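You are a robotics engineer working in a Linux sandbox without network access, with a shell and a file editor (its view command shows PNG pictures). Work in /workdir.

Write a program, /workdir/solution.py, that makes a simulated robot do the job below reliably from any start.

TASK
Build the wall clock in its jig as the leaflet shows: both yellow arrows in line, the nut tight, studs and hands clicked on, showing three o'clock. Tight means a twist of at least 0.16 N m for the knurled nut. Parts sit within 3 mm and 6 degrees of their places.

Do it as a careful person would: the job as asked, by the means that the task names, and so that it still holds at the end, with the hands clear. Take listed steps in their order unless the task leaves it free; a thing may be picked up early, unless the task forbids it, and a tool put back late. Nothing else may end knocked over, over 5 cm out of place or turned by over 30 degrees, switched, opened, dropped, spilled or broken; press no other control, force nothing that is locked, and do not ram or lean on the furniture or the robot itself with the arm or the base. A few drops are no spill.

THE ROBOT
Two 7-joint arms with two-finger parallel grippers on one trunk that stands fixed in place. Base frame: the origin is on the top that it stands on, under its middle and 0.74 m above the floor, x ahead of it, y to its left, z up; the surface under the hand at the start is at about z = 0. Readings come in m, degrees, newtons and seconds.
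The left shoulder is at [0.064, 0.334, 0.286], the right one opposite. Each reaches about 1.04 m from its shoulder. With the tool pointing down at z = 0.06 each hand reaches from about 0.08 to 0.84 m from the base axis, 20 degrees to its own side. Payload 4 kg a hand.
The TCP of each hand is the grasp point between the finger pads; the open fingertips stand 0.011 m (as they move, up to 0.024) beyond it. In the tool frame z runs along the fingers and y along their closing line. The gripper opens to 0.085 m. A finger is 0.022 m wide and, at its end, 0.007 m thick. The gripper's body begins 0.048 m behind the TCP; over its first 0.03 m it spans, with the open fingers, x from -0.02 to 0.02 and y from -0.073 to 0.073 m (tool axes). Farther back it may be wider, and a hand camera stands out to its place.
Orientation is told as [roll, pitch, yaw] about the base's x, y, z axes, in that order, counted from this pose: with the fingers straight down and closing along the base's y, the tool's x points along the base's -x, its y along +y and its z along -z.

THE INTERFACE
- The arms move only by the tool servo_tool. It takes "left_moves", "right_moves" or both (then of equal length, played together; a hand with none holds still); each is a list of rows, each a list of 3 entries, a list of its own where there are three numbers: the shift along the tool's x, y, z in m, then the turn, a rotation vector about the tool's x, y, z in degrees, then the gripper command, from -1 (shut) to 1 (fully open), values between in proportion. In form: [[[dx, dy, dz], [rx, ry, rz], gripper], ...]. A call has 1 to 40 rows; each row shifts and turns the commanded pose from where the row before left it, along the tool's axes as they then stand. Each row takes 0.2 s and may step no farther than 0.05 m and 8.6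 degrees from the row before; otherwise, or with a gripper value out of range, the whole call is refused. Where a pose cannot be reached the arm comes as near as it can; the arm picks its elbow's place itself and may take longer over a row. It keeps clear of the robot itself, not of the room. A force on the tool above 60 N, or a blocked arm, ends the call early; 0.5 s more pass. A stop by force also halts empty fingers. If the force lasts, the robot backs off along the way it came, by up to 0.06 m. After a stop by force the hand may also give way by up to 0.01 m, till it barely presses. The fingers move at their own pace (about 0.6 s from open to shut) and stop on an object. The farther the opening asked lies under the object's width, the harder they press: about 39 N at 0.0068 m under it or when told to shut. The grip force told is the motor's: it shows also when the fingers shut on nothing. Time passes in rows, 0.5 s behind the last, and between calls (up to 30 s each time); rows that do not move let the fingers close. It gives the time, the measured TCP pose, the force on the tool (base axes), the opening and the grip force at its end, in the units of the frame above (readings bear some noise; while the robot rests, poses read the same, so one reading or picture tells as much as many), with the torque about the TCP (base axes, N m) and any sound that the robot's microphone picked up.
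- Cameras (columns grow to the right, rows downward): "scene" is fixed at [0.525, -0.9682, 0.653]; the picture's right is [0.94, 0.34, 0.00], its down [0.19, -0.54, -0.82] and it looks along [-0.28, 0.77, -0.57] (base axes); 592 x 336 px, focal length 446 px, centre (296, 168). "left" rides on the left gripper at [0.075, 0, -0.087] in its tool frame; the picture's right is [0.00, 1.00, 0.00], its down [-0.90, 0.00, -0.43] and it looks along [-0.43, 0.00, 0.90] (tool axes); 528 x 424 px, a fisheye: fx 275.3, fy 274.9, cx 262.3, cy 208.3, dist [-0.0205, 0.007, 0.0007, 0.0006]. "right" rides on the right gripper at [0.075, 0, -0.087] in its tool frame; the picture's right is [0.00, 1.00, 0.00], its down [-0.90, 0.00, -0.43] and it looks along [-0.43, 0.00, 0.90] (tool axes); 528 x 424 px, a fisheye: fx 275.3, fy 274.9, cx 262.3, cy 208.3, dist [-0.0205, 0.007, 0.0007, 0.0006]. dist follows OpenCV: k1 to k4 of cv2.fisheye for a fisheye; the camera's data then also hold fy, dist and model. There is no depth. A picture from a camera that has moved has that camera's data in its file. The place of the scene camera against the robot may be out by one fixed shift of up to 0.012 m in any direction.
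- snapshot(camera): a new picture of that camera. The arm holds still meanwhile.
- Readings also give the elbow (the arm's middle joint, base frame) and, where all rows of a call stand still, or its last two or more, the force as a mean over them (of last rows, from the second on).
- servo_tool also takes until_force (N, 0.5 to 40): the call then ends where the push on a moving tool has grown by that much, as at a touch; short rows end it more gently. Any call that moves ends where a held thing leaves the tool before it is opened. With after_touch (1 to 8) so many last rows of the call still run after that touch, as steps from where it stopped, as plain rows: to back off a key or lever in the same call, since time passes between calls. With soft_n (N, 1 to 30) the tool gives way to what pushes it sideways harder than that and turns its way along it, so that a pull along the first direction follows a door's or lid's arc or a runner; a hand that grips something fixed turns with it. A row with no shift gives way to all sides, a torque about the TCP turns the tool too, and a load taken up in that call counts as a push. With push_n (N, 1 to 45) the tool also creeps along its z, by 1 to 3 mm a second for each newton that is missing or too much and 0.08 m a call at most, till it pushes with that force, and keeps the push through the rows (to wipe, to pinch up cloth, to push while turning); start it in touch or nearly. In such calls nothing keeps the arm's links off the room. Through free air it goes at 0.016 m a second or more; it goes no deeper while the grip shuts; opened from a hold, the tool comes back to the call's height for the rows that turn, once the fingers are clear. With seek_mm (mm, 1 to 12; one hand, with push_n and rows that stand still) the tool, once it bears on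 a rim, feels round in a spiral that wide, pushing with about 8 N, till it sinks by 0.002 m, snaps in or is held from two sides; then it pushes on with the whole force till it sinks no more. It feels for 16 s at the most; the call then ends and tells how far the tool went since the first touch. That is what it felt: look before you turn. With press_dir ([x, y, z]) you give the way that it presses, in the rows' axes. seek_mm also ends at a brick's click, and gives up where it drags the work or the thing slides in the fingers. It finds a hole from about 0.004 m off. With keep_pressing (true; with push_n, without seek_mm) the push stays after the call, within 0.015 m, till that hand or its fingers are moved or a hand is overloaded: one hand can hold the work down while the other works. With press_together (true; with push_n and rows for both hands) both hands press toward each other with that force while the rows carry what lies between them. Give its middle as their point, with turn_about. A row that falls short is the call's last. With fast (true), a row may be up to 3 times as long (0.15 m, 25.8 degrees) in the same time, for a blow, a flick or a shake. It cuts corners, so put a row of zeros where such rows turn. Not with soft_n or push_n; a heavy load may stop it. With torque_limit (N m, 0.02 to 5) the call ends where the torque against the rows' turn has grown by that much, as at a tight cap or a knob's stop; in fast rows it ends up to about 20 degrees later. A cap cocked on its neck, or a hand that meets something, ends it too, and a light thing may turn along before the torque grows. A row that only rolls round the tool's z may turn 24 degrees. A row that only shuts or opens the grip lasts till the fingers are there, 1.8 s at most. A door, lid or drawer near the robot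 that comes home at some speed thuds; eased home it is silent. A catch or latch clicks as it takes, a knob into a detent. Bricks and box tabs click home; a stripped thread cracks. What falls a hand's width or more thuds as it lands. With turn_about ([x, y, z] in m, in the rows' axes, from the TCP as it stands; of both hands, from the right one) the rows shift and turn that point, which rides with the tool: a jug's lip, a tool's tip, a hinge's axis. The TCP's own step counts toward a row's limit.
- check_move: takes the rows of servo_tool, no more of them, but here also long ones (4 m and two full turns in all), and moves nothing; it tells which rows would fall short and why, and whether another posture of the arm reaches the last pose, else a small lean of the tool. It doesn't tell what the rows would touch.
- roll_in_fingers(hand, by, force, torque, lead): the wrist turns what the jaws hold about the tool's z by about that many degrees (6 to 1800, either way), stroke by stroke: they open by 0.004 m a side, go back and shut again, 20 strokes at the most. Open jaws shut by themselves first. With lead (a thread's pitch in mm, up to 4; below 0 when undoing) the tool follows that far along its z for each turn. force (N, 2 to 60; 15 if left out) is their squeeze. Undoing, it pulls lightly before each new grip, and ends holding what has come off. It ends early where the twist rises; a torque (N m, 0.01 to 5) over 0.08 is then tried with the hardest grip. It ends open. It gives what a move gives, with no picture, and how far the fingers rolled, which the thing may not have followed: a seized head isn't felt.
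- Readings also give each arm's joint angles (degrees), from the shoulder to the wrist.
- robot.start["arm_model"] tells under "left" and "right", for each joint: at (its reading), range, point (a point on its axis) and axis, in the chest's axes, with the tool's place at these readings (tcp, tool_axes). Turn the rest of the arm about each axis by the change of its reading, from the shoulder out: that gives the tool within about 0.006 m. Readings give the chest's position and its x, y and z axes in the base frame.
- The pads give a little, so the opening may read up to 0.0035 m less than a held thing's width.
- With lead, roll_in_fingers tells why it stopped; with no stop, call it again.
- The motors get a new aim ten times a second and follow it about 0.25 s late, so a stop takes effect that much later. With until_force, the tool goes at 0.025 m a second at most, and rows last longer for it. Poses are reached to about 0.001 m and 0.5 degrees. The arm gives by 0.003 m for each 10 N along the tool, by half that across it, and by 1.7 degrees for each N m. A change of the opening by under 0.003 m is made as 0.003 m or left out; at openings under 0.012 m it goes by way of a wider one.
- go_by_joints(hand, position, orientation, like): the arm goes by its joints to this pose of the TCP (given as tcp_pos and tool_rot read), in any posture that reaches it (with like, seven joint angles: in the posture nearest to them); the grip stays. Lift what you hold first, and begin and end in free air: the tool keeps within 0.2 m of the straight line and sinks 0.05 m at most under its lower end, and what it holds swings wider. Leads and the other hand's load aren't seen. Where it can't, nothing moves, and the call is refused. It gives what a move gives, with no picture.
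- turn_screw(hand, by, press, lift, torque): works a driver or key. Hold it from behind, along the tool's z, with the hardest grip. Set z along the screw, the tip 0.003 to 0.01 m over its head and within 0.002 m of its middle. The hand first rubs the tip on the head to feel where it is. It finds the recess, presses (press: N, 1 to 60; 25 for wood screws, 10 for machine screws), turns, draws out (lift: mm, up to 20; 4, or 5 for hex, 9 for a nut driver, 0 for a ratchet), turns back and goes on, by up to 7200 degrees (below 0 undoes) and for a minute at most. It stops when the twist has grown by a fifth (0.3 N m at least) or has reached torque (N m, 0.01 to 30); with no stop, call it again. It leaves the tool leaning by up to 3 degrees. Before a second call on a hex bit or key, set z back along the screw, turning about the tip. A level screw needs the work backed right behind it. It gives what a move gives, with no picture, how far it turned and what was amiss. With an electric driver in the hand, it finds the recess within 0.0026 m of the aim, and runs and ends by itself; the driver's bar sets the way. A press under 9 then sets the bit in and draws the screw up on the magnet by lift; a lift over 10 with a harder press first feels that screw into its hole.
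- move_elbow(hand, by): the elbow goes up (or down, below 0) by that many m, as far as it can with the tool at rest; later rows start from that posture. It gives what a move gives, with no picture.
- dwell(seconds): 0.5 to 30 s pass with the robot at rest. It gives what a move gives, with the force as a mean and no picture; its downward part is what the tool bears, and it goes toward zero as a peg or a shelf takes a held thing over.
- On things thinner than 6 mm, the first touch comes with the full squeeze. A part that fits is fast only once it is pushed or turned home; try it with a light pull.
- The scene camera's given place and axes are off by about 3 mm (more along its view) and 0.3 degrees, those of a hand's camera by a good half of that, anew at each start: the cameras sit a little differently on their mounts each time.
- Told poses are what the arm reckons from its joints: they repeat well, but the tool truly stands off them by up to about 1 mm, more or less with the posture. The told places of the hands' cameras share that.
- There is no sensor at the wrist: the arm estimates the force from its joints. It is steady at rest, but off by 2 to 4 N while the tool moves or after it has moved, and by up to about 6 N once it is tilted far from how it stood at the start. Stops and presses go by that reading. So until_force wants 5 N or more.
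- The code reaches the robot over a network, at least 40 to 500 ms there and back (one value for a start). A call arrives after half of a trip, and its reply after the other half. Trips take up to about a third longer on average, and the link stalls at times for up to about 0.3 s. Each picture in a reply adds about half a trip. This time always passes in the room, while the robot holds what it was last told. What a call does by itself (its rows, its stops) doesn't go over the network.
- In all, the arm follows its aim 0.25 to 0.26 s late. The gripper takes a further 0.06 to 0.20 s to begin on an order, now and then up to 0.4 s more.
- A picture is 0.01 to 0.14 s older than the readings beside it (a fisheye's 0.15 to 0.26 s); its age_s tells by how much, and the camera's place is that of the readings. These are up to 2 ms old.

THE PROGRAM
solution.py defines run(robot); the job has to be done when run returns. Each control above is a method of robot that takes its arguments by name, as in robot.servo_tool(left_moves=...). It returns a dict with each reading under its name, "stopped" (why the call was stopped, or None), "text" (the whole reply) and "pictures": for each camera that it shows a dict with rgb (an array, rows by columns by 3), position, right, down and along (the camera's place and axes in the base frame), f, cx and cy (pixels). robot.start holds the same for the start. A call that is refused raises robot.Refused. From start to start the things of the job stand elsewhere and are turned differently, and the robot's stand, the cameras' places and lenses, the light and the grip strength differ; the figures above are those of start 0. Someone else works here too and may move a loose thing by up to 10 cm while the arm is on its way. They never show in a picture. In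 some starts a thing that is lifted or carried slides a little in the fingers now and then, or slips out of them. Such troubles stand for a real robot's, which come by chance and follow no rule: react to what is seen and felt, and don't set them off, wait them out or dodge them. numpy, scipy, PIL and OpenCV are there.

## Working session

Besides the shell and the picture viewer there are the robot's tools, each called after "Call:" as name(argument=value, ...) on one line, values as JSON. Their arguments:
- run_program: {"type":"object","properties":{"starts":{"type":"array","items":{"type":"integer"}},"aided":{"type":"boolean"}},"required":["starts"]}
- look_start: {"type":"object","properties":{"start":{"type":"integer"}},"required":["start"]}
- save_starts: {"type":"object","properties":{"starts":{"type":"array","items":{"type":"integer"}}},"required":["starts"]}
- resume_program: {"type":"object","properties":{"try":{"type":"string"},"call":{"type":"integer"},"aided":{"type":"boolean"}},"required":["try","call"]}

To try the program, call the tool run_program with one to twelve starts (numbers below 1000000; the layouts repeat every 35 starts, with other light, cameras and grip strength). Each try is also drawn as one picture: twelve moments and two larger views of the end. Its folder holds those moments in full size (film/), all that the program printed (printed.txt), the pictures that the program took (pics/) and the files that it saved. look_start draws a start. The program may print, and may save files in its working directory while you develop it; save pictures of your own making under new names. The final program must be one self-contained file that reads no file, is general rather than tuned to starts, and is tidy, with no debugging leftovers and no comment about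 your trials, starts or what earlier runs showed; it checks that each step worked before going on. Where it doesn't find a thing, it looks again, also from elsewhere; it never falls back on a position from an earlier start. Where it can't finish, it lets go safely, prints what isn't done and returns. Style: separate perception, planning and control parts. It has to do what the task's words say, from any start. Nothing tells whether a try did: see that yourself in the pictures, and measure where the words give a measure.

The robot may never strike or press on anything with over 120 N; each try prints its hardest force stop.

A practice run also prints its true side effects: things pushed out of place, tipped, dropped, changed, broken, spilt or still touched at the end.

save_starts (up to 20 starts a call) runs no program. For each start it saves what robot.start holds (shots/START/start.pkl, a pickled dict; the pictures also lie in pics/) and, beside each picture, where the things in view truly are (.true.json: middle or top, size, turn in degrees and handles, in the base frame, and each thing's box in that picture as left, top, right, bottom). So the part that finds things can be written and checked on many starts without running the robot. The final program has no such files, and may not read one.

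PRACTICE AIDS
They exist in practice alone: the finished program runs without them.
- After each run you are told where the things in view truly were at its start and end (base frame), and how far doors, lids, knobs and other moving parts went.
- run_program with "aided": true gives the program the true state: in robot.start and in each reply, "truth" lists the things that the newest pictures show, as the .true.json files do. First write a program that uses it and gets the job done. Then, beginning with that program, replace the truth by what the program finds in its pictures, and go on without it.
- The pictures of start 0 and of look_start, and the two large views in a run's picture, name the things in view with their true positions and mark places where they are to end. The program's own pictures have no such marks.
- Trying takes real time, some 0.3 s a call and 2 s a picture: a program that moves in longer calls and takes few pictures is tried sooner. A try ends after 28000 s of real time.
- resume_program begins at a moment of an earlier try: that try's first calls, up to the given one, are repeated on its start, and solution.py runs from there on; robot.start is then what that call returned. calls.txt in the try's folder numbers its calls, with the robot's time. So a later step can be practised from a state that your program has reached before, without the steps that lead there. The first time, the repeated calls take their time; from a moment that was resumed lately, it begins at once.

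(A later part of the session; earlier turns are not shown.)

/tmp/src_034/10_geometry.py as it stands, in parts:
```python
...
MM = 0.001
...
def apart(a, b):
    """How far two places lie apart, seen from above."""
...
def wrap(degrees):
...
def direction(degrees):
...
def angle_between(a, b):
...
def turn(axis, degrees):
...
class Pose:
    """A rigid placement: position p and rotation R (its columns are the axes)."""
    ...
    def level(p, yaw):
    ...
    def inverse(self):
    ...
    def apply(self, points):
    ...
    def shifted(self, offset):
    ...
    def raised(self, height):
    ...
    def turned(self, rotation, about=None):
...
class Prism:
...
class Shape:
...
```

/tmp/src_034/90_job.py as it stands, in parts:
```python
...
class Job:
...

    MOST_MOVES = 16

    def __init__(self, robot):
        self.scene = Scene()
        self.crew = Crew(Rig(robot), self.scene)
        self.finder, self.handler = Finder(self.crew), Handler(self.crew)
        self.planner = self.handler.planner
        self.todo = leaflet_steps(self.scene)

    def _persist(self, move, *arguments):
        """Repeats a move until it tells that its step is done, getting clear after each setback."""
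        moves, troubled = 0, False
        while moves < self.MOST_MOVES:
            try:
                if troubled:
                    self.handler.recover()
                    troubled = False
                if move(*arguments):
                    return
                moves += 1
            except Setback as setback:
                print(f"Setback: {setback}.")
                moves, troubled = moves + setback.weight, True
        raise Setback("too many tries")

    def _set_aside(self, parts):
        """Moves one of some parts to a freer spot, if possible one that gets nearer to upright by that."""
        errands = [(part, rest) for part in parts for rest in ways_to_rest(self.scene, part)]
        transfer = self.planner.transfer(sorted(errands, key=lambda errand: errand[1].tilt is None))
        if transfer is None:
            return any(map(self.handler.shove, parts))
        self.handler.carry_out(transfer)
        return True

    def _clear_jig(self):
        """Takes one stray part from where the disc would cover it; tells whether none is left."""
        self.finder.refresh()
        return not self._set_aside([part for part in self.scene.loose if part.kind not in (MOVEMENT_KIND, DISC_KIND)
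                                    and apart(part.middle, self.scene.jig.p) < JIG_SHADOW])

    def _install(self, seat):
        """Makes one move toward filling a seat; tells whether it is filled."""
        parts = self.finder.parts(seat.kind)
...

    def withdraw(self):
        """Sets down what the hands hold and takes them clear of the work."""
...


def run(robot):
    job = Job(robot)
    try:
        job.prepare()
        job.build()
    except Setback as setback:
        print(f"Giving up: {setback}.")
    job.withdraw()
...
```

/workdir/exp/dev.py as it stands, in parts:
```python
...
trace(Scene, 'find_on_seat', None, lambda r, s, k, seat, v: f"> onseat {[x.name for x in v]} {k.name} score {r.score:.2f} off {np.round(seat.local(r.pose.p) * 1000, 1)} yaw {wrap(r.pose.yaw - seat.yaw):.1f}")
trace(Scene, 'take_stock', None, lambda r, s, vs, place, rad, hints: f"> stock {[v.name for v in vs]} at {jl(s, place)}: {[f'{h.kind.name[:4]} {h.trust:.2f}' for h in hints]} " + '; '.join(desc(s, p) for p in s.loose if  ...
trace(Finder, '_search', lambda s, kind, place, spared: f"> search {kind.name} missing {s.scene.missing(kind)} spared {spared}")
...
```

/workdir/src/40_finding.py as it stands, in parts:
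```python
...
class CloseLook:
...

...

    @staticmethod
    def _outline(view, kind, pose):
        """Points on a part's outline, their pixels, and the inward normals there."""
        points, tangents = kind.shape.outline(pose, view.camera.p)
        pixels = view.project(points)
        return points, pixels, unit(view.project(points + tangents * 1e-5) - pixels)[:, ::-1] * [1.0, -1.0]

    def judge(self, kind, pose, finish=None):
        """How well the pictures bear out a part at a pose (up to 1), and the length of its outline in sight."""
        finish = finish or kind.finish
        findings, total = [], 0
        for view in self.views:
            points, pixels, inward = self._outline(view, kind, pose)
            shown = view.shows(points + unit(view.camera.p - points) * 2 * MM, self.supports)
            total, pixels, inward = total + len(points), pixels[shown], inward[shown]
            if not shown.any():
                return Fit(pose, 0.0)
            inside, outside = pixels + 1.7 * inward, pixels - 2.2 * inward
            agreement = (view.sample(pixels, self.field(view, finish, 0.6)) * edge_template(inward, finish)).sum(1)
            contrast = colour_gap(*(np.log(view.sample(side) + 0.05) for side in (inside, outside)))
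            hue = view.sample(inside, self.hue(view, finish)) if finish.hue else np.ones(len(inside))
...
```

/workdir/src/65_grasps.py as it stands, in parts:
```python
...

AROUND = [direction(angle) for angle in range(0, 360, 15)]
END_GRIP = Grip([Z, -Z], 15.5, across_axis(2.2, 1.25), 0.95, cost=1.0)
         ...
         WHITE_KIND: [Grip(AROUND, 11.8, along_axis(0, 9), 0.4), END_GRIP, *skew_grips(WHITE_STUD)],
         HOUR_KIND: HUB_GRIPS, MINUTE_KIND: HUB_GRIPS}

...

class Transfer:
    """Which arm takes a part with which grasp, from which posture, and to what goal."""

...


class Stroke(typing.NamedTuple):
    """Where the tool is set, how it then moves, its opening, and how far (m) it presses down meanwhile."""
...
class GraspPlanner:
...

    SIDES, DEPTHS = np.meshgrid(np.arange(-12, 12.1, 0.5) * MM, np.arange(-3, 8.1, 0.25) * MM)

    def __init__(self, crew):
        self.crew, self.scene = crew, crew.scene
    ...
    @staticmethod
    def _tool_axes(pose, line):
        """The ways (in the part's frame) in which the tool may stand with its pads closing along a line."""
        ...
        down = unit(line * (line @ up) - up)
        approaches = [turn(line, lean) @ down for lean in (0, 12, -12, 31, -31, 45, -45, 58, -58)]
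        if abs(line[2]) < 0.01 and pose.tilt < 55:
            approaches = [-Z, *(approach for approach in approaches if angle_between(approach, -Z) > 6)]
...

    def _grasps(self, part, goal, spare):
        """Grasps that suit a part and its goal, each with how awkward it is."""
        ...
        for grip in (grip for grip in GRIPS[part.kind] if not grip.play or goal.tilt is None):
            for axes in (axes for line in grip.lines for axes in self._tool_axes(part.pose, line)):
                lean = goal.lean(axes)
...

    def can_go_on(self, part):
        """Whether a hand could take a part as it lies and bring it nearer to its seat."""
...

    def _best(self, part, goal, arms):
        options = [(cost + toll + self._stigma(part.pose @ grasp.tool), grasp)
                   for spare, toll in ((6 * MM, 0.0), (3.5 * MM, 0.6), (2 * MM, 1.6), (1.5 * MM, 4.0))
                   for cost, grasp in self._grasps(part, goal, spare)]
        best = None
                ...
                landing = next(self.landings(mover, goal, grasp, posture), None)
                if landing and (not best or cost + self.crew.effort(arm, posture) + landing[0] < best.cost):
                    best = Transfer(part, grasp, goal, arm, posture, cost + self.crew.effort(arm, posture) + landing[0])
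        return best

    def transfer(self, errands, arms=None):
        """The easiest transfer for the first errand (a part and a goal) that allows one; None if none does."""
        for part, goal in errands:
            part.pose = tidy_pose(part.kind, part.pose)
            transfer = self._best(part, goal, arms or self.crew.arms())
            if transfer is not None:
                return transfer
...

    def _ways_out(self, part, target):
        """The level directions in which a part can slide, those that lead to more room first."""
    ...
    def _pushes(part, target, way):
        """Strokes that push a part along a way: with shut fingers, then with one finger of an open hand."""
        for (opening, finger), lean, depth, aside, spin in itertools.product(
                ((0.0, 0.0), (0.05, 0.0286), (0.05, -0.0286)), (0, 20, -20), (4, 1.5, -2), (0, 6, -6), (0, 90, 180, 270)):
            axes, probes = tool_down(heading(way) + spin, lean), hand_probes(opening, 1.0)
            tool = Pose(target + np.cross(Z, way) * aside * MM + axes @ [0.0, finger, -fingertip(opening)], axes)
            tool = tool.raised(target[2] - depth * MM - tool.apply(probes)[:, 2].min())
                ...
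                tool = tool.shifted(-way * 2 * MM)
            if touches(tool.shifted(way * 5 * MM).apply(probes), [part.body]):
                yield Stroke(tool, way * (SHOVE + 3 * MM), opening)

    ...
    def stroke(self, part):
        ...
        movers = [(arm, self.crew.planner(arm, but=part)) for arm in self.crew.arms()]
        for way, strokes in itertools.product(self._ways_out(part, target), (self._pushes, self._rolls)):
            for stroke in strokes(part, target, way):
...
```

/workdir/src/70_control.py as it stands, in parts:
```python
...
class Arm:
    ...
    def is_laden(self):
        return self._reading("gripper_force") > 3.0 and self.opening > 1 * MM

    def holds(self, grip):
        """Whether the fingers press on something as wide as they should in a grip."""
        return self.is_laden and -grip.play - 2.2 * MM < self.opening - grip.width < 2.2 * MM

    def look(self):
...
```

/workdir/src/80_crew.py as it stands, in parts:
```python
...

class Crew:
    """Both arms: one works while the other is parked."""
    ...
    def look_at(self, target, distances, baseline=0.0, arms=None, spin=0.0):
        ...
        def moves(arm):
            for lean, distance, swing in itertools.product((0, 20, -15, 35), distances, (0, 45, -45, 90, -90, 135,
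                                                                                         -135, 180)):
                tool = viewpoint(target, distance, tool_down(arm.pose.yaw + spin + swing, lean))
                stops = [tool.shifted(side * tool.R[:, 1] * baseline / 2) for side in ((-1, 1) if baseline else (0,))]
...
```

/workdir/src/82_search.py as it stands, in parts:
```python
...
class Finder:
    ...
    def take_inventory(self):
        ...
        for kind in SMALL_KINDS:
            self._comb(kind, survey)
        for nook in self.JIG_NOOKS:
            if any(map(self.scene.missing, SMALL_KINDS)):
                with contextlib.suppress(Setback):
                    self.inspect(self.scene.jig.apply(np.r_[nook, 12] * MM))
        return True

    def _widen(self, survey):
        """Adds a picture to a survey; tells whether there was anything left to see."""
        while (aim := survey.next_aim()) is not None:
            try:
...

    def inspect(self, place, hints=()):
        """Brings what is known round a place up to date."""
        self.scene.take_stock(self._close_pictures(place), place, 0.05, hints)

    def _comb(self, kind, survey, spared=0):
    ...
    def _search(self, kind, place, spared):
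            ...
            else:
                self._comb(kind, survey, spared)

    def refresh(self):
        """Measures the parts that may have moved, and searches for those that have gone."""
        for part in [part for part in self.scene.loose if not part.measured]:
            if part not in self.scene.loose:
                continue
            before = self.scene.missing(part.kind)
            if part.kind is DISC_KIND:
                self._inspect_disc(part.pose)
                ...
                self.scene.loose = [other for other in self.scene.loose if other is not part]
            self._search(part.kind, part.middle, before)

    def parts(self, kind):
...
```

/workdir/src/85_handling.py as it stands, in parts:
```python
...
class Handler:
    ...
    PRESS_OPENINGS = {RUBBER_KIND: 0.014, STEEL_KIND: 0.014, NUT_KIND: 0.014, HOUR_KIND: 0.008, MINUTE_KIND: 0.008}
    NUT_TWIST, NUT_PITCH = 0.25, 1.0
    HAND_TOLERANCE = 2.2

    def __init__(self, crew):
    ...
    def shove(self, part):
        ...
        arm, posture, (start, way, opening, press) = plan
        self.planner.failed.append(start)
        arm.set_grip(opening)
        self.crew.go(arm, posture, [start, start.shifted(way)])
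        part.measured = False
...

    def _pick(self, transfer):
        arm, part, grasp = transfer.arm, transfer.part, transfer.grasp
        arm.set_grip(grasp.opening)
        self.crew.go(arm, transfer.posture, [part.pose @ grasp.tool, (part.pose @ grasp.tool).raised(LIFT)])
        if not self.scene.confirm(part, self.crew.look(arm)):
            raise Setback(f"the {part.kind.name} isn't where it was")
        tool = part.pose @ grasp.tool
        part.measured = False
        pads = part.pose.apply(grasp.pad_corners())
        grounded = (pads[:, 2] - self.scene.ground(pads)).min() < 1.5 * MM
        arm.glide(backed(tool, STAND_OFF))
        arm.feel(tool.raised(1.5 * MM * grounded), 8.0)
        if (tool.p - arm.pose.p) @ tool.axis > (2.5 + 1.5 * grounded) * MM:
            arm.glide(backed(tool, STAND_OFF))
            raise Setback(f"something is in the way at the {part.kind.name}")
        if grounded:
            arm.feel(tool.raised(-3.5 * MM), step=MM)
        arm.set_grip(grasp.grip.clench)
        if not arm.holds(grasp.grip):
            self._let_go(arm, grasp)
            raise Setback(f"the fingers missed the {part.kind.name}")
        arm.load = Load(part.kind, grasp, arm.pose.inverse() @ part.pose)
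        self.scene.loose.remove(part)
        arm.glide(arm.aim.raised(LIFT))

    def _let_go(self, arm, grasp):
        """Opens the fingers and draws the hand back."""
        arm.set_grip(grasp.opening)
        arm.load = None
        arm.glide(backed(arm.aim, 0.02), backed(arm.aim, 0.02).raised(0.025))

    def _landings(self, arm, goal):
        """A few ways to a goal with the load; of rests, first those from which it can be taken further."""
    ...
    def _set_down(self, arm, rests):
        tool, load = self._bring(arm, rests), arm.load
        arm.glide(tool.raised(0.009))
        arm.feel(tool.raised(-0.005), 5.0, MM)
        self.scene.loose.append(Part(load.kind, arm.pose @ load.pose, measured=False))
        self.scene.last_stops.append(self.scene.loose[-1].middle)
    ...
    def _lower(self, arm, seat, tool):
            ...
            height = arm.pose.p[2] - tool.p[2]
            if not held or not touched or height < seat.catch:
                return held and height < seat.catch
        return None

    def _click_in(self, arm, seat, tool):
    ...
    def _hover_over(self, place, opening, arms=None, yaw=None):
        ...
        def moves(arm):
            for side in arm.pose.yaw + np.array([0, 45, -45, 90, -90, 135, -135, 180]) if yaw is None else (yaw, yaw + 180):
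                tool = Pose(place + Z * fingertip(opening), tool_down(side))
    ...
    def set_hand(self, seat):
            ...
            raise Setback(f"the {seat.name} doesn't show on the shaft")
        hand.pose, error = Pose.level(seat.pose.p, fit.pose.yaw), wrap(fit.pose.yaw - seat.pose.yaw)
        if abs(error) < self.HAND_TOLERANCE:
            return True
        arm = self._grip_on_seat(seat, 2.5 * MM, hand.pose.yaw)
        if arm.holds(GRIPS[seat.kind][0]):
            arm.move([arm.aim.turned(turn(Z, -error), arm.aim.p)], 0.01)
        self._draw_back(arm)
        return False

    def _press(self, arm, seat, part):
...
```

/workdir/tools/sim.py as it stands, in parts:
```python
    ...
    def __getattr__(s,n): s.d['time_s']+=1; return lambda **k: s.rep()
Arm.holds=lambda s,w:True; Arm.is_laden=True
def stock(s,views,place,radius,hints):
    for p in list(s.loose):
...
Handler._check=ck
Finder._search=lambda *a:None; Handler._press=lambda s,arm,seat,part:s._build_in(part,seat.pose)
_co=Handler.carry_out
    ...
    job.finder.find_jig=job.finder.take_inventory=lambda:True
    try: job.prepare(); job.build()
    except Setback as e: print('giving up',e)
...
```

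```bash
cd /workdir && cat src/20_models.py; cat tools/smoke.py
```

```text
# ======================================================================================
# Models (sizes in mm; every shape has z up and x toward its arrow, hanger or tip)
# ======================================================================================

POCKET_FLOOR, DISC_LEVEL, SHAFT_TOP = 40.0, 52.0, 91.0
MOVEMENT_HEIGHT = 16.0
DISC_RADIUS, DISC_THICKNESS = 90.0, 14.0
HOUR_RING, ARROW_RING = 74.0, 55.0
PEG_RING = [80.1 * direction(angle)[:2] for angle in range(0, 360, 60)]
HOUR_SPOTS = {hour: HOUR_RING * direction(-30.0 * hour) for hour in range(1, 13)}
RACK_SPOTS = [(x, y) for x in (-42, 0, 42) for y in (-63, -21, 21, 63)]
WASHER_PEGS = [(-40, 52), (-40, 0), (-40, -52)]
HAND_PEGS = [(3, 39), (45, 39)]
RAIL_SPOTS = np.array([(x, 2, 18) for x in (24, 14, 34, 4, 44)]) * MM

JIG = Shape([cylinder(90, (0, 5.2), sides=48), box((-51.5, 51.5), (-51.5, 51.5), (6, POCKET_FLOOR)),
             box((51, 124), (-19.7, 19.7), (0, 38.6)),
             *[box(x, y, (POCKET_FLOOR, 47)) for x, y in [
                 ((-34, -31), (-31, 31)), ((-31, 31), (-34, -31)), ((-31, 31), (31, 34)),
                 ((31, 34), (-31, -14)), ((31, 34), (14, 31))]],
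             box((-11, 11), (89, 111), (0, 3)), box((-11, 11), (-111, -89), (0, 3)),
             cylinder(5, (3, 6), (0, 100), sides=12), cylinder(5, (3, 6), (0, -100), sides=12),
             *[cylinder(5.75, (6, 52), spot, sides=16) for spot in PEG_RING]],
            marks=[([(98.9, -13.8), (120.8, 0), (98.9, 13.8)], 39.3, 1),
                   ([(95.3, -18), (123.3, -18), (123.3, 18), (95.3, 18)], 39.1, 1)], spacing=3)
TRAY = Shape([box((-65, 65), (-75, 75), (0, 8)), box((-8, 58), (-2, 6), (8, 18)),
              *[cylinder(8, (8, 18), spot, sides=16) for spot in WASHER_PEGS],
              *[cylinder(4, (18, 24), spot, sides=12) for spot in WASHER_PEGS],
              *[cylinder(5, (8, 18), spot, sides=12) for spot in HAND_PEGS],
              *[cylinder(radius, (18, 24), spot, sides=8) for radius, spot in zip((2.5, 1.2), HAND_PEGS)]], spacing=3)
RACK = Shape([box((-57, 57), (-78, 78), (0, 12))], holes=RACK_SPOTS, spacing=3)
PEDESTAL = Shape([cylinder(60, (0, 50))], spacing=10)
LEAFLET = Shape([box((0, 1), (-202.5, 202.5), (22, 312))], spacing=8)
LEAFLET_LEAN = 30.0

# Room that the arms keep out of: the table, the leaflet's stand, and all behind it or far beside it.
TABLE = Shape([box((-2000, 2000), (-2000, 2000), (-100, 0))], spacing=5000)
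LEAFLET_STAND = Shape([box((-3, 200), (-210, 210), (18, 320))], spacing=5000)
BACK_WALL = Shape([box((222, 900), (-2000, 2000), (0, 2000))], spacing=5000)
SIDE_WALL = Shape([box((-2000, 2000), (745, 1500), (0, 2000))], spacing=5000)
UNSEEN = Shape([box((200, 2000), (-2000, 2000), (0, 300))], spacing=5000)

MOVEMENT = Shape([Prism([(27.8, -26.3), (27.8, 26.3), (26.3, 27.8), (-26.3, 27.8), (-27.8, 26.3), (-27.8, -26.3),
                         (-26.3, -27.8), (26.3, -27.8)], 1.2, 15.2), box((28, 46), (-10, 10), (3, 4.5)),
                  cylinder(5, (MOVEMENT_HEIGHT, 35), sides=16), cylinder(3.1, (35, 43.5), sides=12),
                  cylinder(1.4, (43.5, 51), sides=8)])
SHAFT = Shape(MOVEMENT.solids[2:], spacing=0.7)
DISC = Shape([cylinder(DISC_RADIUS, (0, DISC_THICKNESS), sides=72)], holes=[spot[:2] for spot in HOUR_SPOTS.values()],
             spacing=1.3)
STUD_RING = Shape([cylinder(5.9 if hour % 3 else 8.7, (DISC_THICKNESS, DISC_THICKNESS + 8.8), spot[:2], sides=16)
                   for hour, spot in HOUR_SPOTS.items()])
HOLE_RING = Shape([cylinder(4.8, (-0.02, 0))], marks=[(circle(3.3, sides=16)[::-1], 0, 1)], spacing=0.7)
RUBBER_WASHER = Shape([cylinder(13, (0, 2))], marks=[(circle(5.5)[::-1], 2, 1)])
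STEEL_WASHER = Shape([cylinder(11.4, (0, 1.6))], marks=[(circle(5.3)[::-1], 1.6, 1)])
NUT = Shape([cylinder(11.7, (0, 7))], marks=[(circle(4.8)[::-1], 7, 1)], creases=0.0)


def stud(radius, height, creases, tone=None):
    return Shape([cylinder(radius, (0, height), tone=tone), cylinder(2.9, (-5, 0), tone="one", sides=12),
                  cylinder(1.9, (-6.5, -5), tone="one", sides=8)], spacing=1, creases=creases)


def clock_hand(length, shoulder, half_width):
    blade = [(5, -3.1), (shoulder, -half_width), (length, 0), (shoulder, half_width), (5, 3.1)]
    return Shape([cylinder(7, (0, 7), tone="one"), Prism(blade, 0, 1.5, "one")])


GOLD_STUD = stud(8.7, 8.5, 0.0)
WHITE_STUD = stud(5.9, 9.0, 0.4, "one")
HOUR_HAND = clock_hand(47, 33, 5.6)
MINUTE_HAND = clock_hand(66, 46, 4.1)


def ramp(value, nil, full):
    return np.clip((value - nil) / (full - nil), 0.0, 1.0)


def whiteness(colour):
    return colour.min(-1)


def redness(colour):
    return 0.4 * (colour[..., 0] - colour[..., 1])


def relative_chroma(colour):
    """How colourful each spot is beside its surroundings, whose light a grey thing throws back."""
    chroma = colour.max(-1) - colour.min(-1)
    return chroma / np.maximum(0.7, cv2.blur(chroma, (41, 41)))


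def is_white(colour):
    return ramp(relative_chroma(colour), 0.85, 0.6)


def is_steel(colour):
    return ramp(relative_chroma(colour), 0.96, 0.82)


def is_brass(colour):
    return ramp(colour @ [-1.0, 2.0, -1.0], 0.25, 0.45) * ramp(colour @ [1.0, -1.0, 0.0], -0.2, 0.0)


def is_red(colour):
    return ramp(colour @ [1.0, -1.0, 0.0], 0.55, 0.85) * ramp(colour @ [0.0, 1.0, -1.0], -0.4, -0.1)


class Finish(typing.NamedTuple):
    """How a surface looks. In a picture (log of r, g, b), the tint rises toward it and the hue is 1 on it."""
    tint: typing.Callable = None
    hue: typing.Callable = None


PLAIN, METAL, WHITE = Finish(), Finish(None, is_steel), Finish(whiteness, is_white)
BRASS, RED = Finish(None, is_brass), Finish(redness, is_red)


class Kind:
    """A sort of part; least_score is how well pictures must bear it out."""

    def __init__(self, name, shape, count, finish, least_score, spins=False, two_sided=False):
        self.name, self.shape, self.count, self.finish, self.least_score = name, shape, count, finish, least_score
        self.spins, self.two_sided = spins, two_sided
        self.middle = (shape.low + np.minimum(shape.high, [1.0, 1.0, MOVEMENT_HEIGHT * MM])) / 2
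        self.radius = float(np.linalg.norm(shape.vertices() - self.middle, axis=1).max())
        self.feet = np.vstack([shape.points, shape.points * [0.6, 0.6, 1.0]])

    def is_steady(self, rotation):
        """Whether a part can lie like this without leaning on anything."""
        on_rim_and_pin = self.shape is GOLD_STUD and abs(angle_between(rotation[:, 2], Z) - 45) < 1
        return np.abs(rotation[2]).max() > 0.9999 or abs(rotation[2, 2]) < 0.01 or on_rim_and_pin

    def turned_over(self, pose):
        """The pose in which a round part fills much the same room with its faces swapped."""
        return pose @ Pose(2 * self.middle, turn(X, 180))

    def turn_between(self, pose, other):
        """The angle between two poses, as far as it shows on such a part."""
        angle = angle_between(pose.axis, other.axis) if self.spins else pose.gap(other)[1]
        return min(angle, 180.0 - angle) if self.two_sided else angle


MOVEMENT_KIND = Kind("movement", MOVEMENT, 1, PLAIN, 0.38)
DISC_KIND = Kind("disc", DISC, 1, PLAIN, 0.55)
RUBBER_KIND = Kind("rubber washer", RUBBER_WASHER, 1, RED, 0.42, spins=True, two_sided=True)
STEEL_KIND = Kind("steel washer", STEEL_WASHER, 1, METAL, 0.41, spins=True, two_sided=True)
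NUT_KIND = Kind("knurled nut", NUT, 1, BRASS, 0.33, spins=True, two_sided=True)
GOLD_KIND = Kind("gold stud", GOLD_STUD, 4, BRASS, 0.27, spins=True)
WHITE_KIND = Kind("white stud", WHITE_STUD, 8, WHITE, 0.28, spins=True)
HOUR_KIND = Kind("hour hand", HOUR_HAND, 1, WHITE, 0.44)
MINUTE_KIND = Kind("minute hand", MINUTE_HAND, 1, WHITE, 0.42)
STUD_KINDS, HAND_KINDS, WASHER_KINDS = [GOLD_KIND, WHITE_KIND], [MINUTE_KIND, HOUR_KIND], [RUBBER_KIND, STEEL_KIND]
SMALL_KINDS = [MOVEMENT_KIND, *HAND_KINDS, NUT_KIND, *WASHER_KINDS, *STUD_KINDS]

# The robot's hand, in its tool frame.
DOWN = np.diag([-1.0, 1.0, -1.0])
FULL_OPENING = 0.085
PAD_HALF_WIDTH = 0.011
MOUNT = Pose([0.075, 0, -0.0873], orthonormal(np.array([[0, 1, 0], [-0.903, 0, -0.4297], [-0.4297, 0, 0.903]]).T))
FISHEYE_FIELD = 1.02
CLEAR_EDGE = 0.15


def fingertip(opening):
    """How far the fingertips stand beyond the TCP."""
    return float(np.interp(opening / MM, [0, 12, 20, 30, 45, 60, 72, 85], [23.8, 24.1, 24.0, 23.3, 21.5, 18.8, 15.4, 10.9])) * MM


def finger_solids(opening, inner=0.0, outer=0.0):
    """Pads, their backs and the knuckles, grown toward each other and sideways by so many mm."""
    gap, tip = opening / 2 / MM, fingertip(opening) / MM
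    solids = []
    for side in (-1, 1):
        for half_width, near, far, z in [(11, -inner, 7.2, (tip - 38, tip)), (7, 0, 13.5, (tip - 38, tip - 6)),
                                         (13.5, 0, 22, (tip - 45, tip - 38)), (20, 0, 32, (tip - 62, tip - 45))]:
            across = sorted([side * (gap + near), side * (gap + far + outer)])
            solids.append(box((-half_width - outer, half_width + outer), across, z))
    return solids


def palm_solids(opening, margin=0.0):
    half_span = max(66.0, opening / 2 / MM + 32)
    blocks = [((-20, 20), (-half_span, half_span), (-100, fingertip(opening) / MM - 62)),
              ((-32, 32), (-40, 40), (-100, -70)), ((-42, 42), (-43, 43), (-170, -100)),
              ((40, 102), (-22, 22), (-122, -80)), ((-62, -35), (-28, 28), (-122, -85)),
              ((40, 86), (-46, 46), (-168, -138))]
    return [box(*[(low - margin, high + margin) for low, high in block]) for block in blocks]


def hand_outline(opening):
    """What of the own hand hides things from its camera."""
    palm = box((-22, 22), (-75, 75), (-100, fingertip(opening) / MM - 62))
    return Shape([*finger_solids(opening, 0.8, 1.0), palm], spacing=50)


def upright(points, radius):
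    """A round bar between two points (m), as a shape with its pose."""
    low, high = np.array(points, float)
    length = np.linalg.norm(high - low) / MM
    return Shape([cylinder(radius, (0, length), sides=12)], spacing=500), Pose(low, shortest_turn(Z, high - low))


# What stands on the table as part of the robot's trunk: the mast and the arms' feet.
TRUNK = [(Shape([cylinder(49, (0, 42), sides=16), cylinder(28, (42, 90), sides=8),
                 box((-122, 72), (-32, 32), (88, 127))], spacing=500), Pose()),
         upright([(0.02, 0, 0.11), (-0.1, 0, 0.6)], 24),
         *[(Shape([cylinder(49, (0, 32), sides=12), cylinder(56, (32, 200), sides=12)], spacing=500),
            Pose([0.06, side, 0.0])) for side in (0.33, -0.33)]]
import sys,os
src=open('/workdir/tools/sim.py').read()
a,b=src.split("for i in sys.argv[1:]:")
exec(a); os.makedirs('/tmp/smoke',exist_ok=True); os.chdir('/tmp/smoke'); P=print
for f in ('rec','dev'): exec(compile(open(f'/workdir/exp/{f}.py').read(),f,'exec'))
_rep=Fake.rep
Fake.rep=lambda s,**k:{**_rep(s,**k),'pictures':{h:dict(p) for h,p in s.start['pictures'].items()}}
r='021_start9'; d,sc0=scene_of(r); _i=Job.__init__
def ini(job,robot):
    _i(job,robot); sc=job.scene; sc.__dict__.update(sc0.__dict__)
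    sc.loose+=[Part(KK[n],Pose(p,Rr),tr) for n,p,Rr,tr in out[r][0] if n!='disc']
    job.todo=job.todo[:6]; job.finder.find_jig=lambda:True
Job.__init__=ini; Finder._widen=lambda *a:False; Finder._comb=lambda *a:None
run(Fake(9)); P(os.popen("grep -v '^ ' log.txt | cut -c1-200 | tail -12").read())
```

```bash
cd /workdir && cat > /tmp/e.py <<'EOF'
exec(open('/workdir/tools/ed.py').read())
sub('exp/dev.py',"lambda r, s, vs, place, rad, hints: f","lambda r, s, vs, place, rad, hints, lenient: f")
sub('tools/sim.py',"def stock(s,views,place,radius,hints):","def stock(s,views,place,radius,hints,lenient):")
sub('tools/sim.py',"Arm.holds=lambda s,w:True","Arm.holds=lambda s,*w:True")
sub('tools/sim.py',"Finder._search=lambda *a:None;","Finder._search=lambda *a:None; _nooks=Finder.look_into_nooks; Finder.look_into_nooks=lambda *a:None;")
# 70
sub('70','self._reading("gripper_force") > 3.0','self._reading("gripper_force") > 1.0')
sub('70','''    def holds(self, grip):
        """Whether the fingers press on something as wide as they should in a grip."""
        return self.is_laden and -grip.play - 2.2 * MM < self.opening - grip.width < 2.2 * MM
''','''    def holds(self, grip, anyhow=False):
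        """Whether the fingers press on something as wide as they should in a grip, or, if anyhow, on a narrower side."""
        least = 4 * MM if anyhow else grip.width - grip.play - 2.2 * MM
        return self.is_laden and least < self.opening < grip.width + 2.2 * MM
''')
# 65
sub('65','''AROUND = [direction(angle)''','''def blade_grip(width):
    """A grip on the edges of a clock hand's blade, which is good only for fetching it out of a nook."""
    return Grip([Y, -Y], width, along_axis(-3, 1.5) + 21 * X, 0.6, cost=2.0, play=3.0)


AROUND = [direction(angle)''')
sub('65','HOUR_KIND: HUB_GRIPS, MINUTE_KIND: HUB_GRIPS}','HOUR_KIND: [*HUB_GRIPS, blade_grip(11.0)], MINUTE_KIND: [*HUB_GRIPS, blade_grip(7.5)]}')
between('65','class Transfer:','class Stroke','''class Transfer(typing.NamedTuple):
    """Which arm takes a part with which grasp, from which posture, by what way out, and to what goal."""
    part: Part
    grasp: Grasp
    way_out: np.ndarray
    goal: typing.Union[Seat, Rest]
    arm: "Arm"
    posture: np.ndarray
    cost: float


''')
sub('65','''np.arange(-3, 8.1, 0.25) * MM)
''','''np.arange(-3, 8.1, 0.25) * MM)
    USUAL_LEANS, FURTHER_LEANS = (0, 12, 31, 45, 58), (6, 18, 24, 35, 40, 51, 62)
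''')
sub('65','def _tool_axes(pose, line):','def _tool_axes(pose, line, leans):')
sub('65','''        approaches = [turn(line, lean) @ down for lean in (0, 12, -12, 31, -31, 45, -45, 58, -58)]
        if abs(line[2]) < 0.01 and pose.tilt < 55:''','''        approaches = [turn(line, signed) @ down for lean in leans for signed in sorted({lean, -lean}, reverse=True)]
        if abs(line[2]) < 0.01 and pose.tilt < 55 and 0 in leans:''')
sub('65','def _grasps(self, part, goal, spare):','def _grasps(self, part, goal, spare, leans=USUAL_LEANS):')
sub('65','self._tool_axes(part.pose, line)):','self._tool_axes(part.pose, line, leans)):')
between('65','''    @staticmethod
    def approach(''','    def can_go_on(self, part):','''    @staticmethod
    def _way_out(mover, part, grasp):
        """The shift that takes a gripped part away: straight up, or back along the tool from under something."""
        tool, points = part.pose @ grasp.tool, part.pose.apply(part.kind.shape.vertices())
        overhangs = TRUNK + [body for body in mover.bodies if body[0] is DISC]
        for way, obstacles in ((Z, overhangs), (-tool.axis, mover.bodies[1:])):
            if all(mover.hand_fits(tool.shifted(shift), 0.0, grasp.probes) and not touches(points + shift, obstacles, -MM)
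                   for shift in np.outer([0.02, 0.035, LIFT], way)):
                return way * LIFT
        return None

    def approach(self, mover, part, grasp):
        """The posture from which a grasp can be made and the part taken away without touching anything; or None."""
        tool = part.pose @ grasp.tool
        if not all(mover.hand_fits(backed(tool, back * MM), 0.0, grasp.probes) for back in (0, 1.5, 8, 18, 30, 45)):
            return None
        way_out = self._way_out(mover, part, grasp)
        return None if way_out is None else mover.posture_for(backed(tool, STAND_OFF), [tool, tool.shifted(way_out)])

''')
sub('65','def _best(self, part, goal, arms):','def _best(self, part, goal, arms, leans):')
sub('65','for cost, grasp in self._grasps(part, goal, spare)]','for cost, grasp in self._grasps(part, goal, spare, leans)]')
sub('65','''                if landing and (not best or cost + self.crew.effort(arm, posture) + landing[0] < best.cost):
                    best = Transfer(part, grasp, goal, arm, posture, cost + self.crew.effort(arm, posture) + landing[0])
''','''                cost += self.crew.effort(arm, posture) + (landing[0] if landing else np.inf)
                if cost < (best.cost if best else np.inf):
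                    best = Transfer(part, grasp, self._way_out(mover, part, grasp), goal, arm, posture, cost)
''')
sub('65','''        for part, goal in errands:
            part.pose = tidy_pose(part.kind, part.pose)
            transfer = self._best(part, goal, arms or self.crew.arms())
''','''        for leans, (part, goal) in itertools.product((self.USUAL_LEANS, self.FURTHER_LEANS), errands):
            part.pose = tidy_pose(part.kind, part.pose)
            transfer = self._best(part, goal, arms or self.crew.arms(), leans)
''')
sub('65','def _ways_out(self, part, target):','def _slides(self, part, target):')
sub('65','itertools.product(self._ways_out(part, target), (self._pushes','itertools.product(self._slides(part, target), (self._pushes')
sub('65','''        for (opening, finger), lean, depth, aside, spin in itertools.product(
                ((0.0, 0.0), (0.05, 0.0286), (0.05, -0.0286)), (0, 20, -20), (4, 1.5, -2), (0, 6, -6), (0, 90, 180, 270)):
''','''        for (opening, finger), lean, depth, aside, spin in itertools.product(
                ((0.0, 0.0), (0.05, 0.0286), (0.05, -0.0286)), (0, 20, -20, 40, -40), (4, 1.5, -1), (0, 6, -6),
                (0, 90, 180, 270)):
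''')
sub('65','''            if touches(tool.shifted(way * 5 * MM).apply(probes), [part.body]):
''','''            pushing = tool.shifted(way * 5 * MM).apply(probes)
            if touches(pushing[pushing[:, 2] < target[2] + 2.5 * MM], [part.body]):
''')
# 80
sub('80','''            for lean, distance, swing in itertools.product((0, 20, -15, 35), distances, (0, 45, -45, 90, -90, 135,
                                                                                         -135, 180)):
''','''            for lean, distance, swing in itertools.product((0, 20, -15, 35, -60), distances, SWINGS):
''')
sub('80','class Crew:','''SWINGS = np.array([0, 45, -45, 90, -90, 135, -135, 180])


class Crew:''')
sub('85','arm.pose.yaw + np.array([0, 45, -45, 90, -90, 135, -135, 180]) if','arm.pose.yaw + SWINGS if')
# 82
sub('82','''            self._comb(kind, survey)
        for nook in self.JIG_NOOKS:
            if any(map(self.scene.missing, SMALL_KINDS)):
                with contextlib.suppress(Setback):
                    self.inspect(self.scene.jig.apply(np.r_[nook, 12] * MM))
        return True
''','''            self._comb(kind, survey)
        return True

    def look_into_nooks(self, kinds, spared=0):
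        """Inspects the jig's plate, where parts show badly, while more than so many of some kind are missing."""
        for nook in self.JIG_NOOKS:
            if any(self.scene.missing(kind) > spared for kind in kinds):
                with contextlib.suppress(Setback):
                    self.inspect(self.scene.jig.apply(np.r_[nook, 12] * MM), lenient=True)
''')
sub('82','''    def inspect(self, place, hints=()):
        """Brings what is known round a place up to date."""
        self.scene.take_stock(self._close_pictures(place), place, 0.05, hints)
''','''    def inspect(self, place, hints=(), lenient=False):
        """Brings what is known round a place up to date."""
        self.scene.take_stock(self._close_pictures(place), place, 0.05, hints, lenient)
''')
sub('82','''                self._comb(kind, survey, spared)

''','''                self._comb(kind, survey, spared)
                if area is bench:
                    self.look_into_nooks([kind], spared)

''')
sub('82','''            before = self.scene.missing(part.kind)
            if part.kind is DISC_KIND:''','''            known, missing = len(self.scene.lying(part.kind)), self.scene.missing(part.kind)
            if part.kind is DISC_KIND:''')
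sub('82','''            self._search(part.kind, part.middle, before)
''','''            if len(self.scene.lying(part.kind)) < known:
                self._search(part.kind, part.middle, missing)
''')
# 85
sub('85','''        self.planner.failed.append(start)
''','''        self.planner.failed.append(start)
        self.scene.failures.append(part.middle)
''')
between('85','    def _pick(self, transfer):','    def _let_go(self, arm, grasp):','''    def _pick(self, transfer):
        arm, part, grasp = transfer.arm, transfer.part, transfer.grasp
        tool = part.pose @ grasp.tool
        arm.set_grip(grasp.opening)
        self.crew.go(arm, transfer.posture, [tool, tool.shifted(transfer.way_out)])
        if not self.scene.confirm(part, self.crew.look(arm)):
            raise Setback(f"the {part.kind.name} isn't where it was")
        tool, part.measured = part.pose @ grasp.tool, False
        arm.glide(backed(tool, STAND_OFF))
        trouble = self._close_on(arm, part, grasp, transfer.goal.tilt is None)
        if trouble:
            self.scene.failures.append(part.middle)
            arm.set_grip(grasp.opening)
            arm.glide(backed(tool, STAND_OFF))
            raise Setback(f"{trouble} the {part.kind.name}")
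        arm.load = Load(part.kind, grasp, arm.pose.inverse() @ part.pose)
        self.scene.loose.remove(part)
        arm.glide(arm.aim.shifted(transfer.way_out))

    def _close_on(self, arm, part, grasp, anyhow):
        """Feels its way in to a grasp and shuts the fingers; tells what went wrong, if anything did."""
        tool, pads = part.pose @ grasp.tool, part.pose.apply(grasp.pad_corners())
        grounded = (pads[:, 2] - self.scene.ground(pads)).min() < 1.5 * MM
        arm.feel(tool.raised(1.5 * MM * grounded), 8.0)
        if (tool.p - arm.pose.p) @ tool.axis > (2.5 + 1.5 * grounded) * MM:
            return "something is in the way at"
        if grounded:
            arm.feel(tool.raised(-3.5 * MM), step=MM)
        arm.set_grip(grasp.grip.clench)
        return None if arm.holds(grasp.grip, anyhow) else "the fingers missed"

''')
sub('85','''        arm.glide(tool.raised(0.009))
        arm.feel(tool.raised(-0.005), 5.0, MM)
''','''        arm.glide(tool.raised(Rest.hover))
        if not arm.feel(tool.raised(0.009), 10.0, 0.005):
            arm.feel(tool.raised(-0.005), 5.0, MM)
''')
sub('85','''            if not held or not touched or height < seat.catch:
                return held and height < seat.catch
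        return None
''','''            if held and seat.kind is NUT_KIND and height < self.LEAST_THREAD:
                arm.glide(tool.raised(seat.hover), step=0.006)
                arm.load.place(NUT_KIND.turned_over(arm.load.pose))
                raise Setback("the nut takes no thread this way up")
            if not held or not touched or height < seat.catch:
                return held and height < seat.catch
        return None
''')
sub('85','''    NUT_TWIST, NUT_PITCH = 0.25, 1.0
    HAND_TOLERANCE = 2.2
''','''    NUT_TWIST, NUT_PITCH, LEAST_THREAD = 0.25, 1.0, 2.5 * MM
    HAND_TOLERANCE, HAND_SPRING = 4.3, 4.0
''')
sub('85','''        hand.pose, error = Pose.level(seat.pose.p, fit.pose.yaw), wrap(fit.pose.yaw - seat.pose.yaw)
        if abs(error) < self.HAND_TOLERANCE:
            return True
        arm = self._grip_on_seat(seat, 2.5 * MM, hand.pose.yaw)
        if arm.holds(GRIPS[seat.kind][0]):
            arm.move([arm.aim.turned(turn(Z, -error), arm.aim.p)], 0.01)
        self._draw_back(arm)
        return False
''','''        hand.pose = Pose.level(seat.pose.p, fit.pose.yaw)
        errors = np.array([wrap(fit.pose.yaw - yaw) for yaw in (seat.pose.yaw, self.scene.jig.yaw + seat.offset.yaw)])
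        if np.abs(errors).max() < self.HAND_TOLERANCE:
            return True
        arm = self._grip_on_seat(seat, 2.5 * MM, hand.pose.yaw)
        if arm.holds(GRIPS[seat.kind][0]):
            self._turn_hub(arm, -errors.mean())
        self._draw_back(arm)
        return False

    def _turn_hub(self, arm, angle):
        """Turns a gripped hand on its shaft; one that only springs is first turned further, till it lets go."""
        goal = arm.aim.turned(turn(Z, angle), arm.aim.p)
        arm.move([goal], 0.01)
        if "pop" not in self.rig.readings["text"]:
            arm.move([goal.turned(turn(Z, np.sign(angle) * self.HAND_SPRING), goal.p), goal], 0.01)
''')
# 90
between('90','''    MOST_MOVES = 16''','    def withdraw(self):','''    def __init__(self, robot):
        self.scene = Scene()
        self.crew = Crew(Rig(robot), self.scene)
        self.finder, self.handler = Finder(self.crew), Handler(self.crew)
        self.todo, self.unsure = leaflet_steps(self.scene), []

    def _persist(self, move, *arguments, tries=16):
        """Repeats a move until it tells that its step is done, getting clear after each setback; tells whether it is."""
        troubled = False
        while tries > 0:
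            try:
                if troubled:
                    self.handler.recover()
                    troubled = False
                if move(*arguments):
                    return True
                tries -= 1
            except Setback as setback:
                print(f"Setback: {setback}.")
                tries, troubled = tries - setback.weight, True
        with contextlib.suppress(Setback):
            self.handler.recover()
        return False

    def _carry(self, errands, arms=None):
        """Does the first errand that a hand can do; tells whether there was one."""
        transfer = self.handler.planner.transfer(errands, arms)
        if transfer is not None:
            self.handler.carry_out(transfer)
        return transfer is not None

    def _put_in(self, parts, seat):
        """Takes one of some parts to a seat; the nut by the right hand if can be, which also tightens it."""
        errands = [(part, seat) for part in parts]
        return (seat.kind is NUT_KIND and self._carry(errands, [self.crew.right])) or self._carry(errands)

    def _set_aside(self, parts):
        """Moves one of some parts to a freer spot, if possible one that gets nearer to upright by that."""
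        errands = [(part, rest) for part in parts for rest in ways_to_rest(self.scene, part)]
        return self._carry(sorted(errands, key=lambda errand: errand[1].tilt is None))

    def _shove(self, parts):
        return any(map(self.handler.shove, parts))

    def _take_a_way(self, ways, part):
        """Takes the first way that is open, beginning further down the list the more a part was tried in vain."""
        first = self.scene.failures_at(part) // 2 % len(ways)
        return any(way(*arguments) for way, *arguments in ways[first:] + ways[:first])

    def _clear_jig(self):
        """Takes one stray part from where the disc would cover it; tells whether none is left that can be moved."""
        self.finder.refresh()
        strays = [part for part in self.scene.loose if part.kind not in (MOVEMENT_KIND, DISC_KIND)
                  and apart(part.middle, self.scene.jig.p) < JIG_SHADOW]
        return not strays or not self._take_a_way([(self._set_aside, strays), (self._shove, strays)], strays[0])

    def _install(self, seat):
        """Makes one move toward filling a seat; tells whether it is filled."""
        parts, built = self.finder.parts(seat.kind), len(self.scene.built)
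        seated = next(filter(seat.bears, parts), None)
        neighbours = [part for part in self.scene.loose
                      if part.kind is not DISC_KIND and 0 < apart(part.middle, parts[0].middle) < 0.07]
        detours = [(way, some) for some in ((neighbours, parts) if seat.kind is STEEL_KIND else (parts, neighbours))
                   for way in (self._set_aside, self._shove)]
        if seat.kind is DISC_KIND:
            DiscCarrier(self.crew).carry(parts[0], seat)
        elif seated is not None:
            self.handler.finish(seat, seated)
        elif not self._take_a_way([(self._put_in, parts, seat), *detours], parts[0]):
            parts[0].measured = False
            raise Setback(f"no hand gets at the {seat.kind.name}")
        return len(self.scene.built) > built

    def build(self):
        """Goes through the leaflet's steps for as long as they work out."""
        if not (self._persist(self.finder.find_jig) and self._persist(self.finder.take_inventory)):
            return
        for seat in list(self.todo):
            if seat.kind in (MOVEMENT_KIND, DISC_KIND):
                self.finder.look_into_nooks(SMALL_KINDS)
                self._persist(self._clear_jig)
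            if not self._persist(self._install, seat):
                return
            self.todo.remove(seat)
            if seat.kind in HAND_KINDS and not self._persist(self.handler.set_hand, seat, tries=5):
                self.unsure.append(f"setting the {seat.name}")

''')
between('90','def run(robot):',None,'''def run(robot):
    job = Job(robot)
    job.build()
    job.withdraw()
    undone = job.unsure + [seat.name for seat in job.todo]
    print(f"Not done: {', '.join(undone)}." if undone else "The clock is built.")
''')
sub('tools/sim.py',"try: job.prepare(); job.build()","try: job.build()")
EOF
python3 /tmp/e.py && sed -n 1,16p src/90_job.py && cat tools/build.py && OMP_NUM_THREADS=1 timeout 550 python3 tools/smoke.py
```

```text
# ======================================================================================
# The job
# ======================================================================================

class Job:
    """The leaflet's steps, each one tried until it has been seen or felt to work."""

    def __init__(self, robot):
        self.scene = Scene()
        self.crew = Crew(Rig(robot), self.scene)
        self.finder, self.handler = Finder(self.crew), Handler(self.crew)
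        self.todo, self.unsure = leaflet_steps(self.scene), []

    def _persist(self, move, *arguments, tries=16):
"""build.py [exp files...]: concatenates src (and experiment files) into solution.py"""
import sys, glob
files=sorted(glob.glob('/workdir/src/[0-9]*.py'))
out=''.join(open(f).read() for f in files)
for f in sys.argv[1:]: out+='\n\n'+open(f).read()
open('/workdir/solution.py','w').write(out)
compile(out,'solution.py','exec'); print(len(out.splitlines()),'lines')
> refit v0395 True disc@[-0. -0. 52.] tilt 0 yaw -0.0 tr 1.00 cpu 0.0
!! Setback: the nut takes no thread this way up. (call 398)
== knurled nut t=767 call 404
> stock ['v0407', 'v0410'] at [ -9.4 169.9   4.9]: ['knur 1.00'] knurled nut@[ -9.4 169.9   7. ] tilt 180 yaw -45.1 tr 0.80 cpu 0.0
> move knurled nut@[ -9.4 169.9   7. ] tilt 180 yaw -45.1 tr 0.80 -> rest 90 left cost 4.9 slant 149 spare 6.0 w 23.2
> confirm v0416 True knurled nut@[ -9.4 169.9   7. ] tilt 180 yaw -45.1 tr 0.80 cpu 0.0
== knurled nut t=813 call 426
> stock ['v0429', 'v0432'] at [ -9.5 169.9  17.4]: ['knur 1.00'] knurled nut@[ -8.3 173.2  11.8] tilt 90 yaw -110.2 tr 0.80 cpu 0.0
> move knurled nut@[ -8.3 173.2  11.8] tilt 90 yaw -110.2 tr 0.80 -> rest 55 right cost 2.1 slant 78 spare 6.0 w 23.2
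> confirm v0438 True knurled nut@[ -8.3 173.2  11.8] tilt 90 yaw -110.2 tr 0.80 cpu 0.0
!! Not done: knurled nut, stud at 12. (call 450)
!! END 860.5845079746704 cpu 55.488315977 MB 113
```

```bash
cd /workdir && sed -i 's/^Arm.holds=lambda s,\*w:True/Handler.LEAST_THREAD=-1; Arm.holds=lambda s,*w:True/' tools/sim.py && cat > /tmp/t1.py <<'EOF'
exec(open('/workdir/tools/dev.py').read())
def test(r,call,pick):
    cr=crew_of(r,call); sc=cr.scene; pl=GraspPlanner(cr)
    for p in [p for p in sc.loose if pick(p)]:
        print(r,call,p.kind.name,np.round(p.middle*1000),'tilt',round(p.pose.tilt),flush=True)
        t0=time.time(); seat=[s for s in leaflet_steps(sc) if s.kind is p.kind][0]
        for name,er in (('seat',[(p,seat)]),('rest',[(p,x) for x in ways_to_rest(sc,p)])):
            t=pl.transfer(er); print('  ',name,t and (t.goal.tilt,t.arm.hand,round(t.cost,1),'slant',round(t.grasp.slant),'lean',round(angle_between((p.pose@t.grasp.tool).axis,-Z)),'w',t.grasp.grip.width,'spare',t.grasp.spare,'out',np.round(t.way_out*1000)),'%.0f s'%(time.time()-t0),flush=True)
        s=pl.stroke(p); print('   stroke',s and (s[0].hand,np.round(s[2].way*1000),s[2].opening,s[2].press,round(angle_between(s[2].start.axis,-Z))),'%.0f s'%(time.time()-t0),flush=True)
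if sys.argv[1]=='a':
    test('034_start152',972,lambda p:p.kind is WHITE_KIND); test('034_start152',1000,lambda p:p.kind is WHITE_KIND)
else:
    test('034_start171',212,lambda p:p.kind is MOVEMENT_KIND); test('034_start160',872,lambda p:p.kind is HOUR_KIND); test('034_start160',909,lambda p:p.kind is HOUR_KIND)
EOF
export OMP_NUM_THREADS=1; (timeout 560 python3 /tmp/t1.py a > /tmp/a.txt 2>&1 &  timeout 560 python3 /tmp/t1.py b > /tmp/b.txt 2>&1; wait); cat /tmp/a.txt /tmp/b.txt
```

```text
034_start152 972 white stud [76. 23.  6.] tilt 90
   seat None 0 s
   rest (None, 'left', np.float64(6.5), 'slant', 75, 'lean', 31, 'w', np.float64(0.01742712178264717), 'spare', 0.006, 'out', array([23., 11., 43.])) 4 s
   stroke ('left', array([ 5., 20.,  0.]), 0.05, 0.0, 40) 14 s
034_start152 1000 white stud [77. 23.  6.] tilt 90
   seat None 0 s
   rest (None, 'left', np.float64(8.7), 'slant', 145, 'lean', 58, 'w', np.float64(0.01382564839951498), 'spare', 0.006, 'out', array([ 20., -38.,  26.])) 4 s
   stroke ('left', array([ 5., 20.,  0.]), 0.05, 0.0, 40) 14 s
034_start171 212 movement [ 135. -314.   14.] tilt 4
   seat None 0 s
   rest (0, 'left', np.float64(1.1), 'slant', 31, 'lean', 31, 'w', 0.055600000000000004, 'spare', 0.006, 'out', array([26., -2., 43.])) 1 s
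   stroke ('right', array([10., 18.,  0.]), 0.0, 0.0, 40) 32 s
034_start160 872 hour hand [ 417. -280.   18.] tilt 14
   seat (0, 'right', np.float64(5.1), 'slant', 14, 'lean', 1, 'w', 0.014, 'spare', 0.0015, 'out', array([ 0.,  0., 50.])) 0 s
   rest (0, 'left', np.float64(5.0), 'slant', 14, 'lean', 1, 'w', 0.014, 'spare', 0.002, 'out', array([ 0.,  0., 50.])) 1 s
   stroke ('right', array([ 5., 20.,  0.]), 0.05, 0.0, 0) 10 s
034_start160 909 hour hand [ 417. -281.   18.] tilt 21
   seat None 0 s
   rest (None, 'right', np.float64(6.1), 'slant', 13, 'lean', 16, 'w', 0.011, 'spare', 0.006, 'out', array([ 0.,  0., 50.])) 2 s
   stroke ('right', array([ 5., 20.,  0.]), 0.0, 0.0, 40) 2 s
```

```bash
cd /workdir && export OMP_NUM_THREADS=1; (timeout 560 python3 tools/smoke.py > /tmp/a.txt 2>&1 &  V=1 timeout 560 python3 tools/sim.py 12 > /tmp/b.txt 2>&1; wait); tail -4 /tmp/a.txt; tail -32 /tmp/b.txt | cut -c1-150; python3 tools/build.py exp/rec.py exp/dev.py
```

```text
> refit v0177 True disc@[-0. -0. 52.] tilt 0 yaw -0.0 tr 1.00 cpu 0.0
!! The clock is built. (call 184)
!! END 506.1566595392162 cpu 14.523553394 MB 113

  white stud at [-74. -75.   9.] tilt 163 -> rest 90 right cost 4.0 slant 132 spare 6.0
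  white stud at [ -1. -67.  11.] tilt 90 -> rest None right cost 1.3 slant 90 spare 3.5
  movement at [-207.   68.    7.] tilt 0 -> movement left cost 2.0 slant 0 spare 6.0
  rubber washer at [-101. -145.   19.] tilt 0 -> rubber washer left cost 0.6 slant 0 spare 6.0
Setback: the disc doesn't sit right yet.
  steel washer at [-101. -196.   20.] tilt 0 -> steel washer right cost 0.6 slant 0 spare 6.0
  knurled nut at [ -74. -242.   13.] tilt 10 -> knurled nut right cost 1.0 slant 0 spare 6.0
  gold stud at [ 162. -179.    8.] tilt 6 -> stud at 12 right cost 0.9 slant 0 spare 6.0
  gold stud at [ 181. -339.    8.] tilt 0 -> stud at 3 right cost 1.2 slant 0 spare 6.0
  gold stud at [ -31. -285.    9.] tilt 75 -> rest 0 right cost 2.9 slant 44 spare 6.0
  gold stud at [  13. -311.    8.] tilt 0 -> stud at 6 right cost 1.5 slant 0 spare 6.0
  white stud at [-90. 128.   6.] tilt 90 -> rest 0 left cost 7.0 slant 45 spare 6.0
  white stud at [-141.   71.    8.] tilt 0 -> stud at 1 left cost 1.1 slant 0 spare 6.0
  white stud at [ -30. -348.    6.] tilt 90 -> rest 0 right cost 4.5 slant 32 spare 6.0
  white stud at [ -30. -348.    8.] tilt 0 -> stud at 2 right cost 0.8 slant 0 spare 6.0
  white stud at [-142.  -70.    6.] tilt 90 -> rest None left cost 1.3 slant 102 spare 6.0
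  white stud at [-156.  -28.    6.] tilt 90 -> rest 0 right cost 6.3 slant 32 spare 6.0
  white stud at [-156.  -28.    8.] tilt 0 -> stud at 4 left cost 1.8 slant 0 spare 6.0
  white stud at [141. -71.   6.] tilt 90 -> rest None left cost 1.4 slant 90 spare 6.0
  white stud at [-142.  -70.    6.] tilt 90 -> rest 0 right cost 6.1 slant 32 spare 6.0
  white stud at [-142.  -70.    8.] tilt 0 -> stud at 5 left cost 1.8 slant 0 spare 6.0
  white stud at [148.  33.   6.] tilt 92 -> rest None left cost 1.4 slant 90 spare 6.0
  white stud at [141. -71.   6.] tilt 92 -> rest 0 right cost 5.7 slant 61 spare 6.0
  white stud at [-142.  -70.    8.] tilt 0 -> stud at 7 left cost 1.9 slant 0 spare 6.0
  white stud at [112.  60.   6.] tilt 90 -> rest None left cost 1.3 slant 90 spare 6.0
  white stud at [141. -71.   6.] tilt 90 -> rest 0 right cost 5.8 slant 59 spare 6.0
  white stud at [-142.  -70.    8.] tilt 0 -> stud at 8 left cost 0.9 slant 0 spare 6.0
  hour hand at [ -57. -176.   22.] tilt 1 -> hour hand left cost 0.8 slant 0 spare 6.0
  minute hand at [ -22. -200.   30.] tilt 24 -> minute hand left cost 1.5 slant 11 spare 6.0
12 todo [] sim 1344 s, calls 632, cpu 126
3168 lines
```

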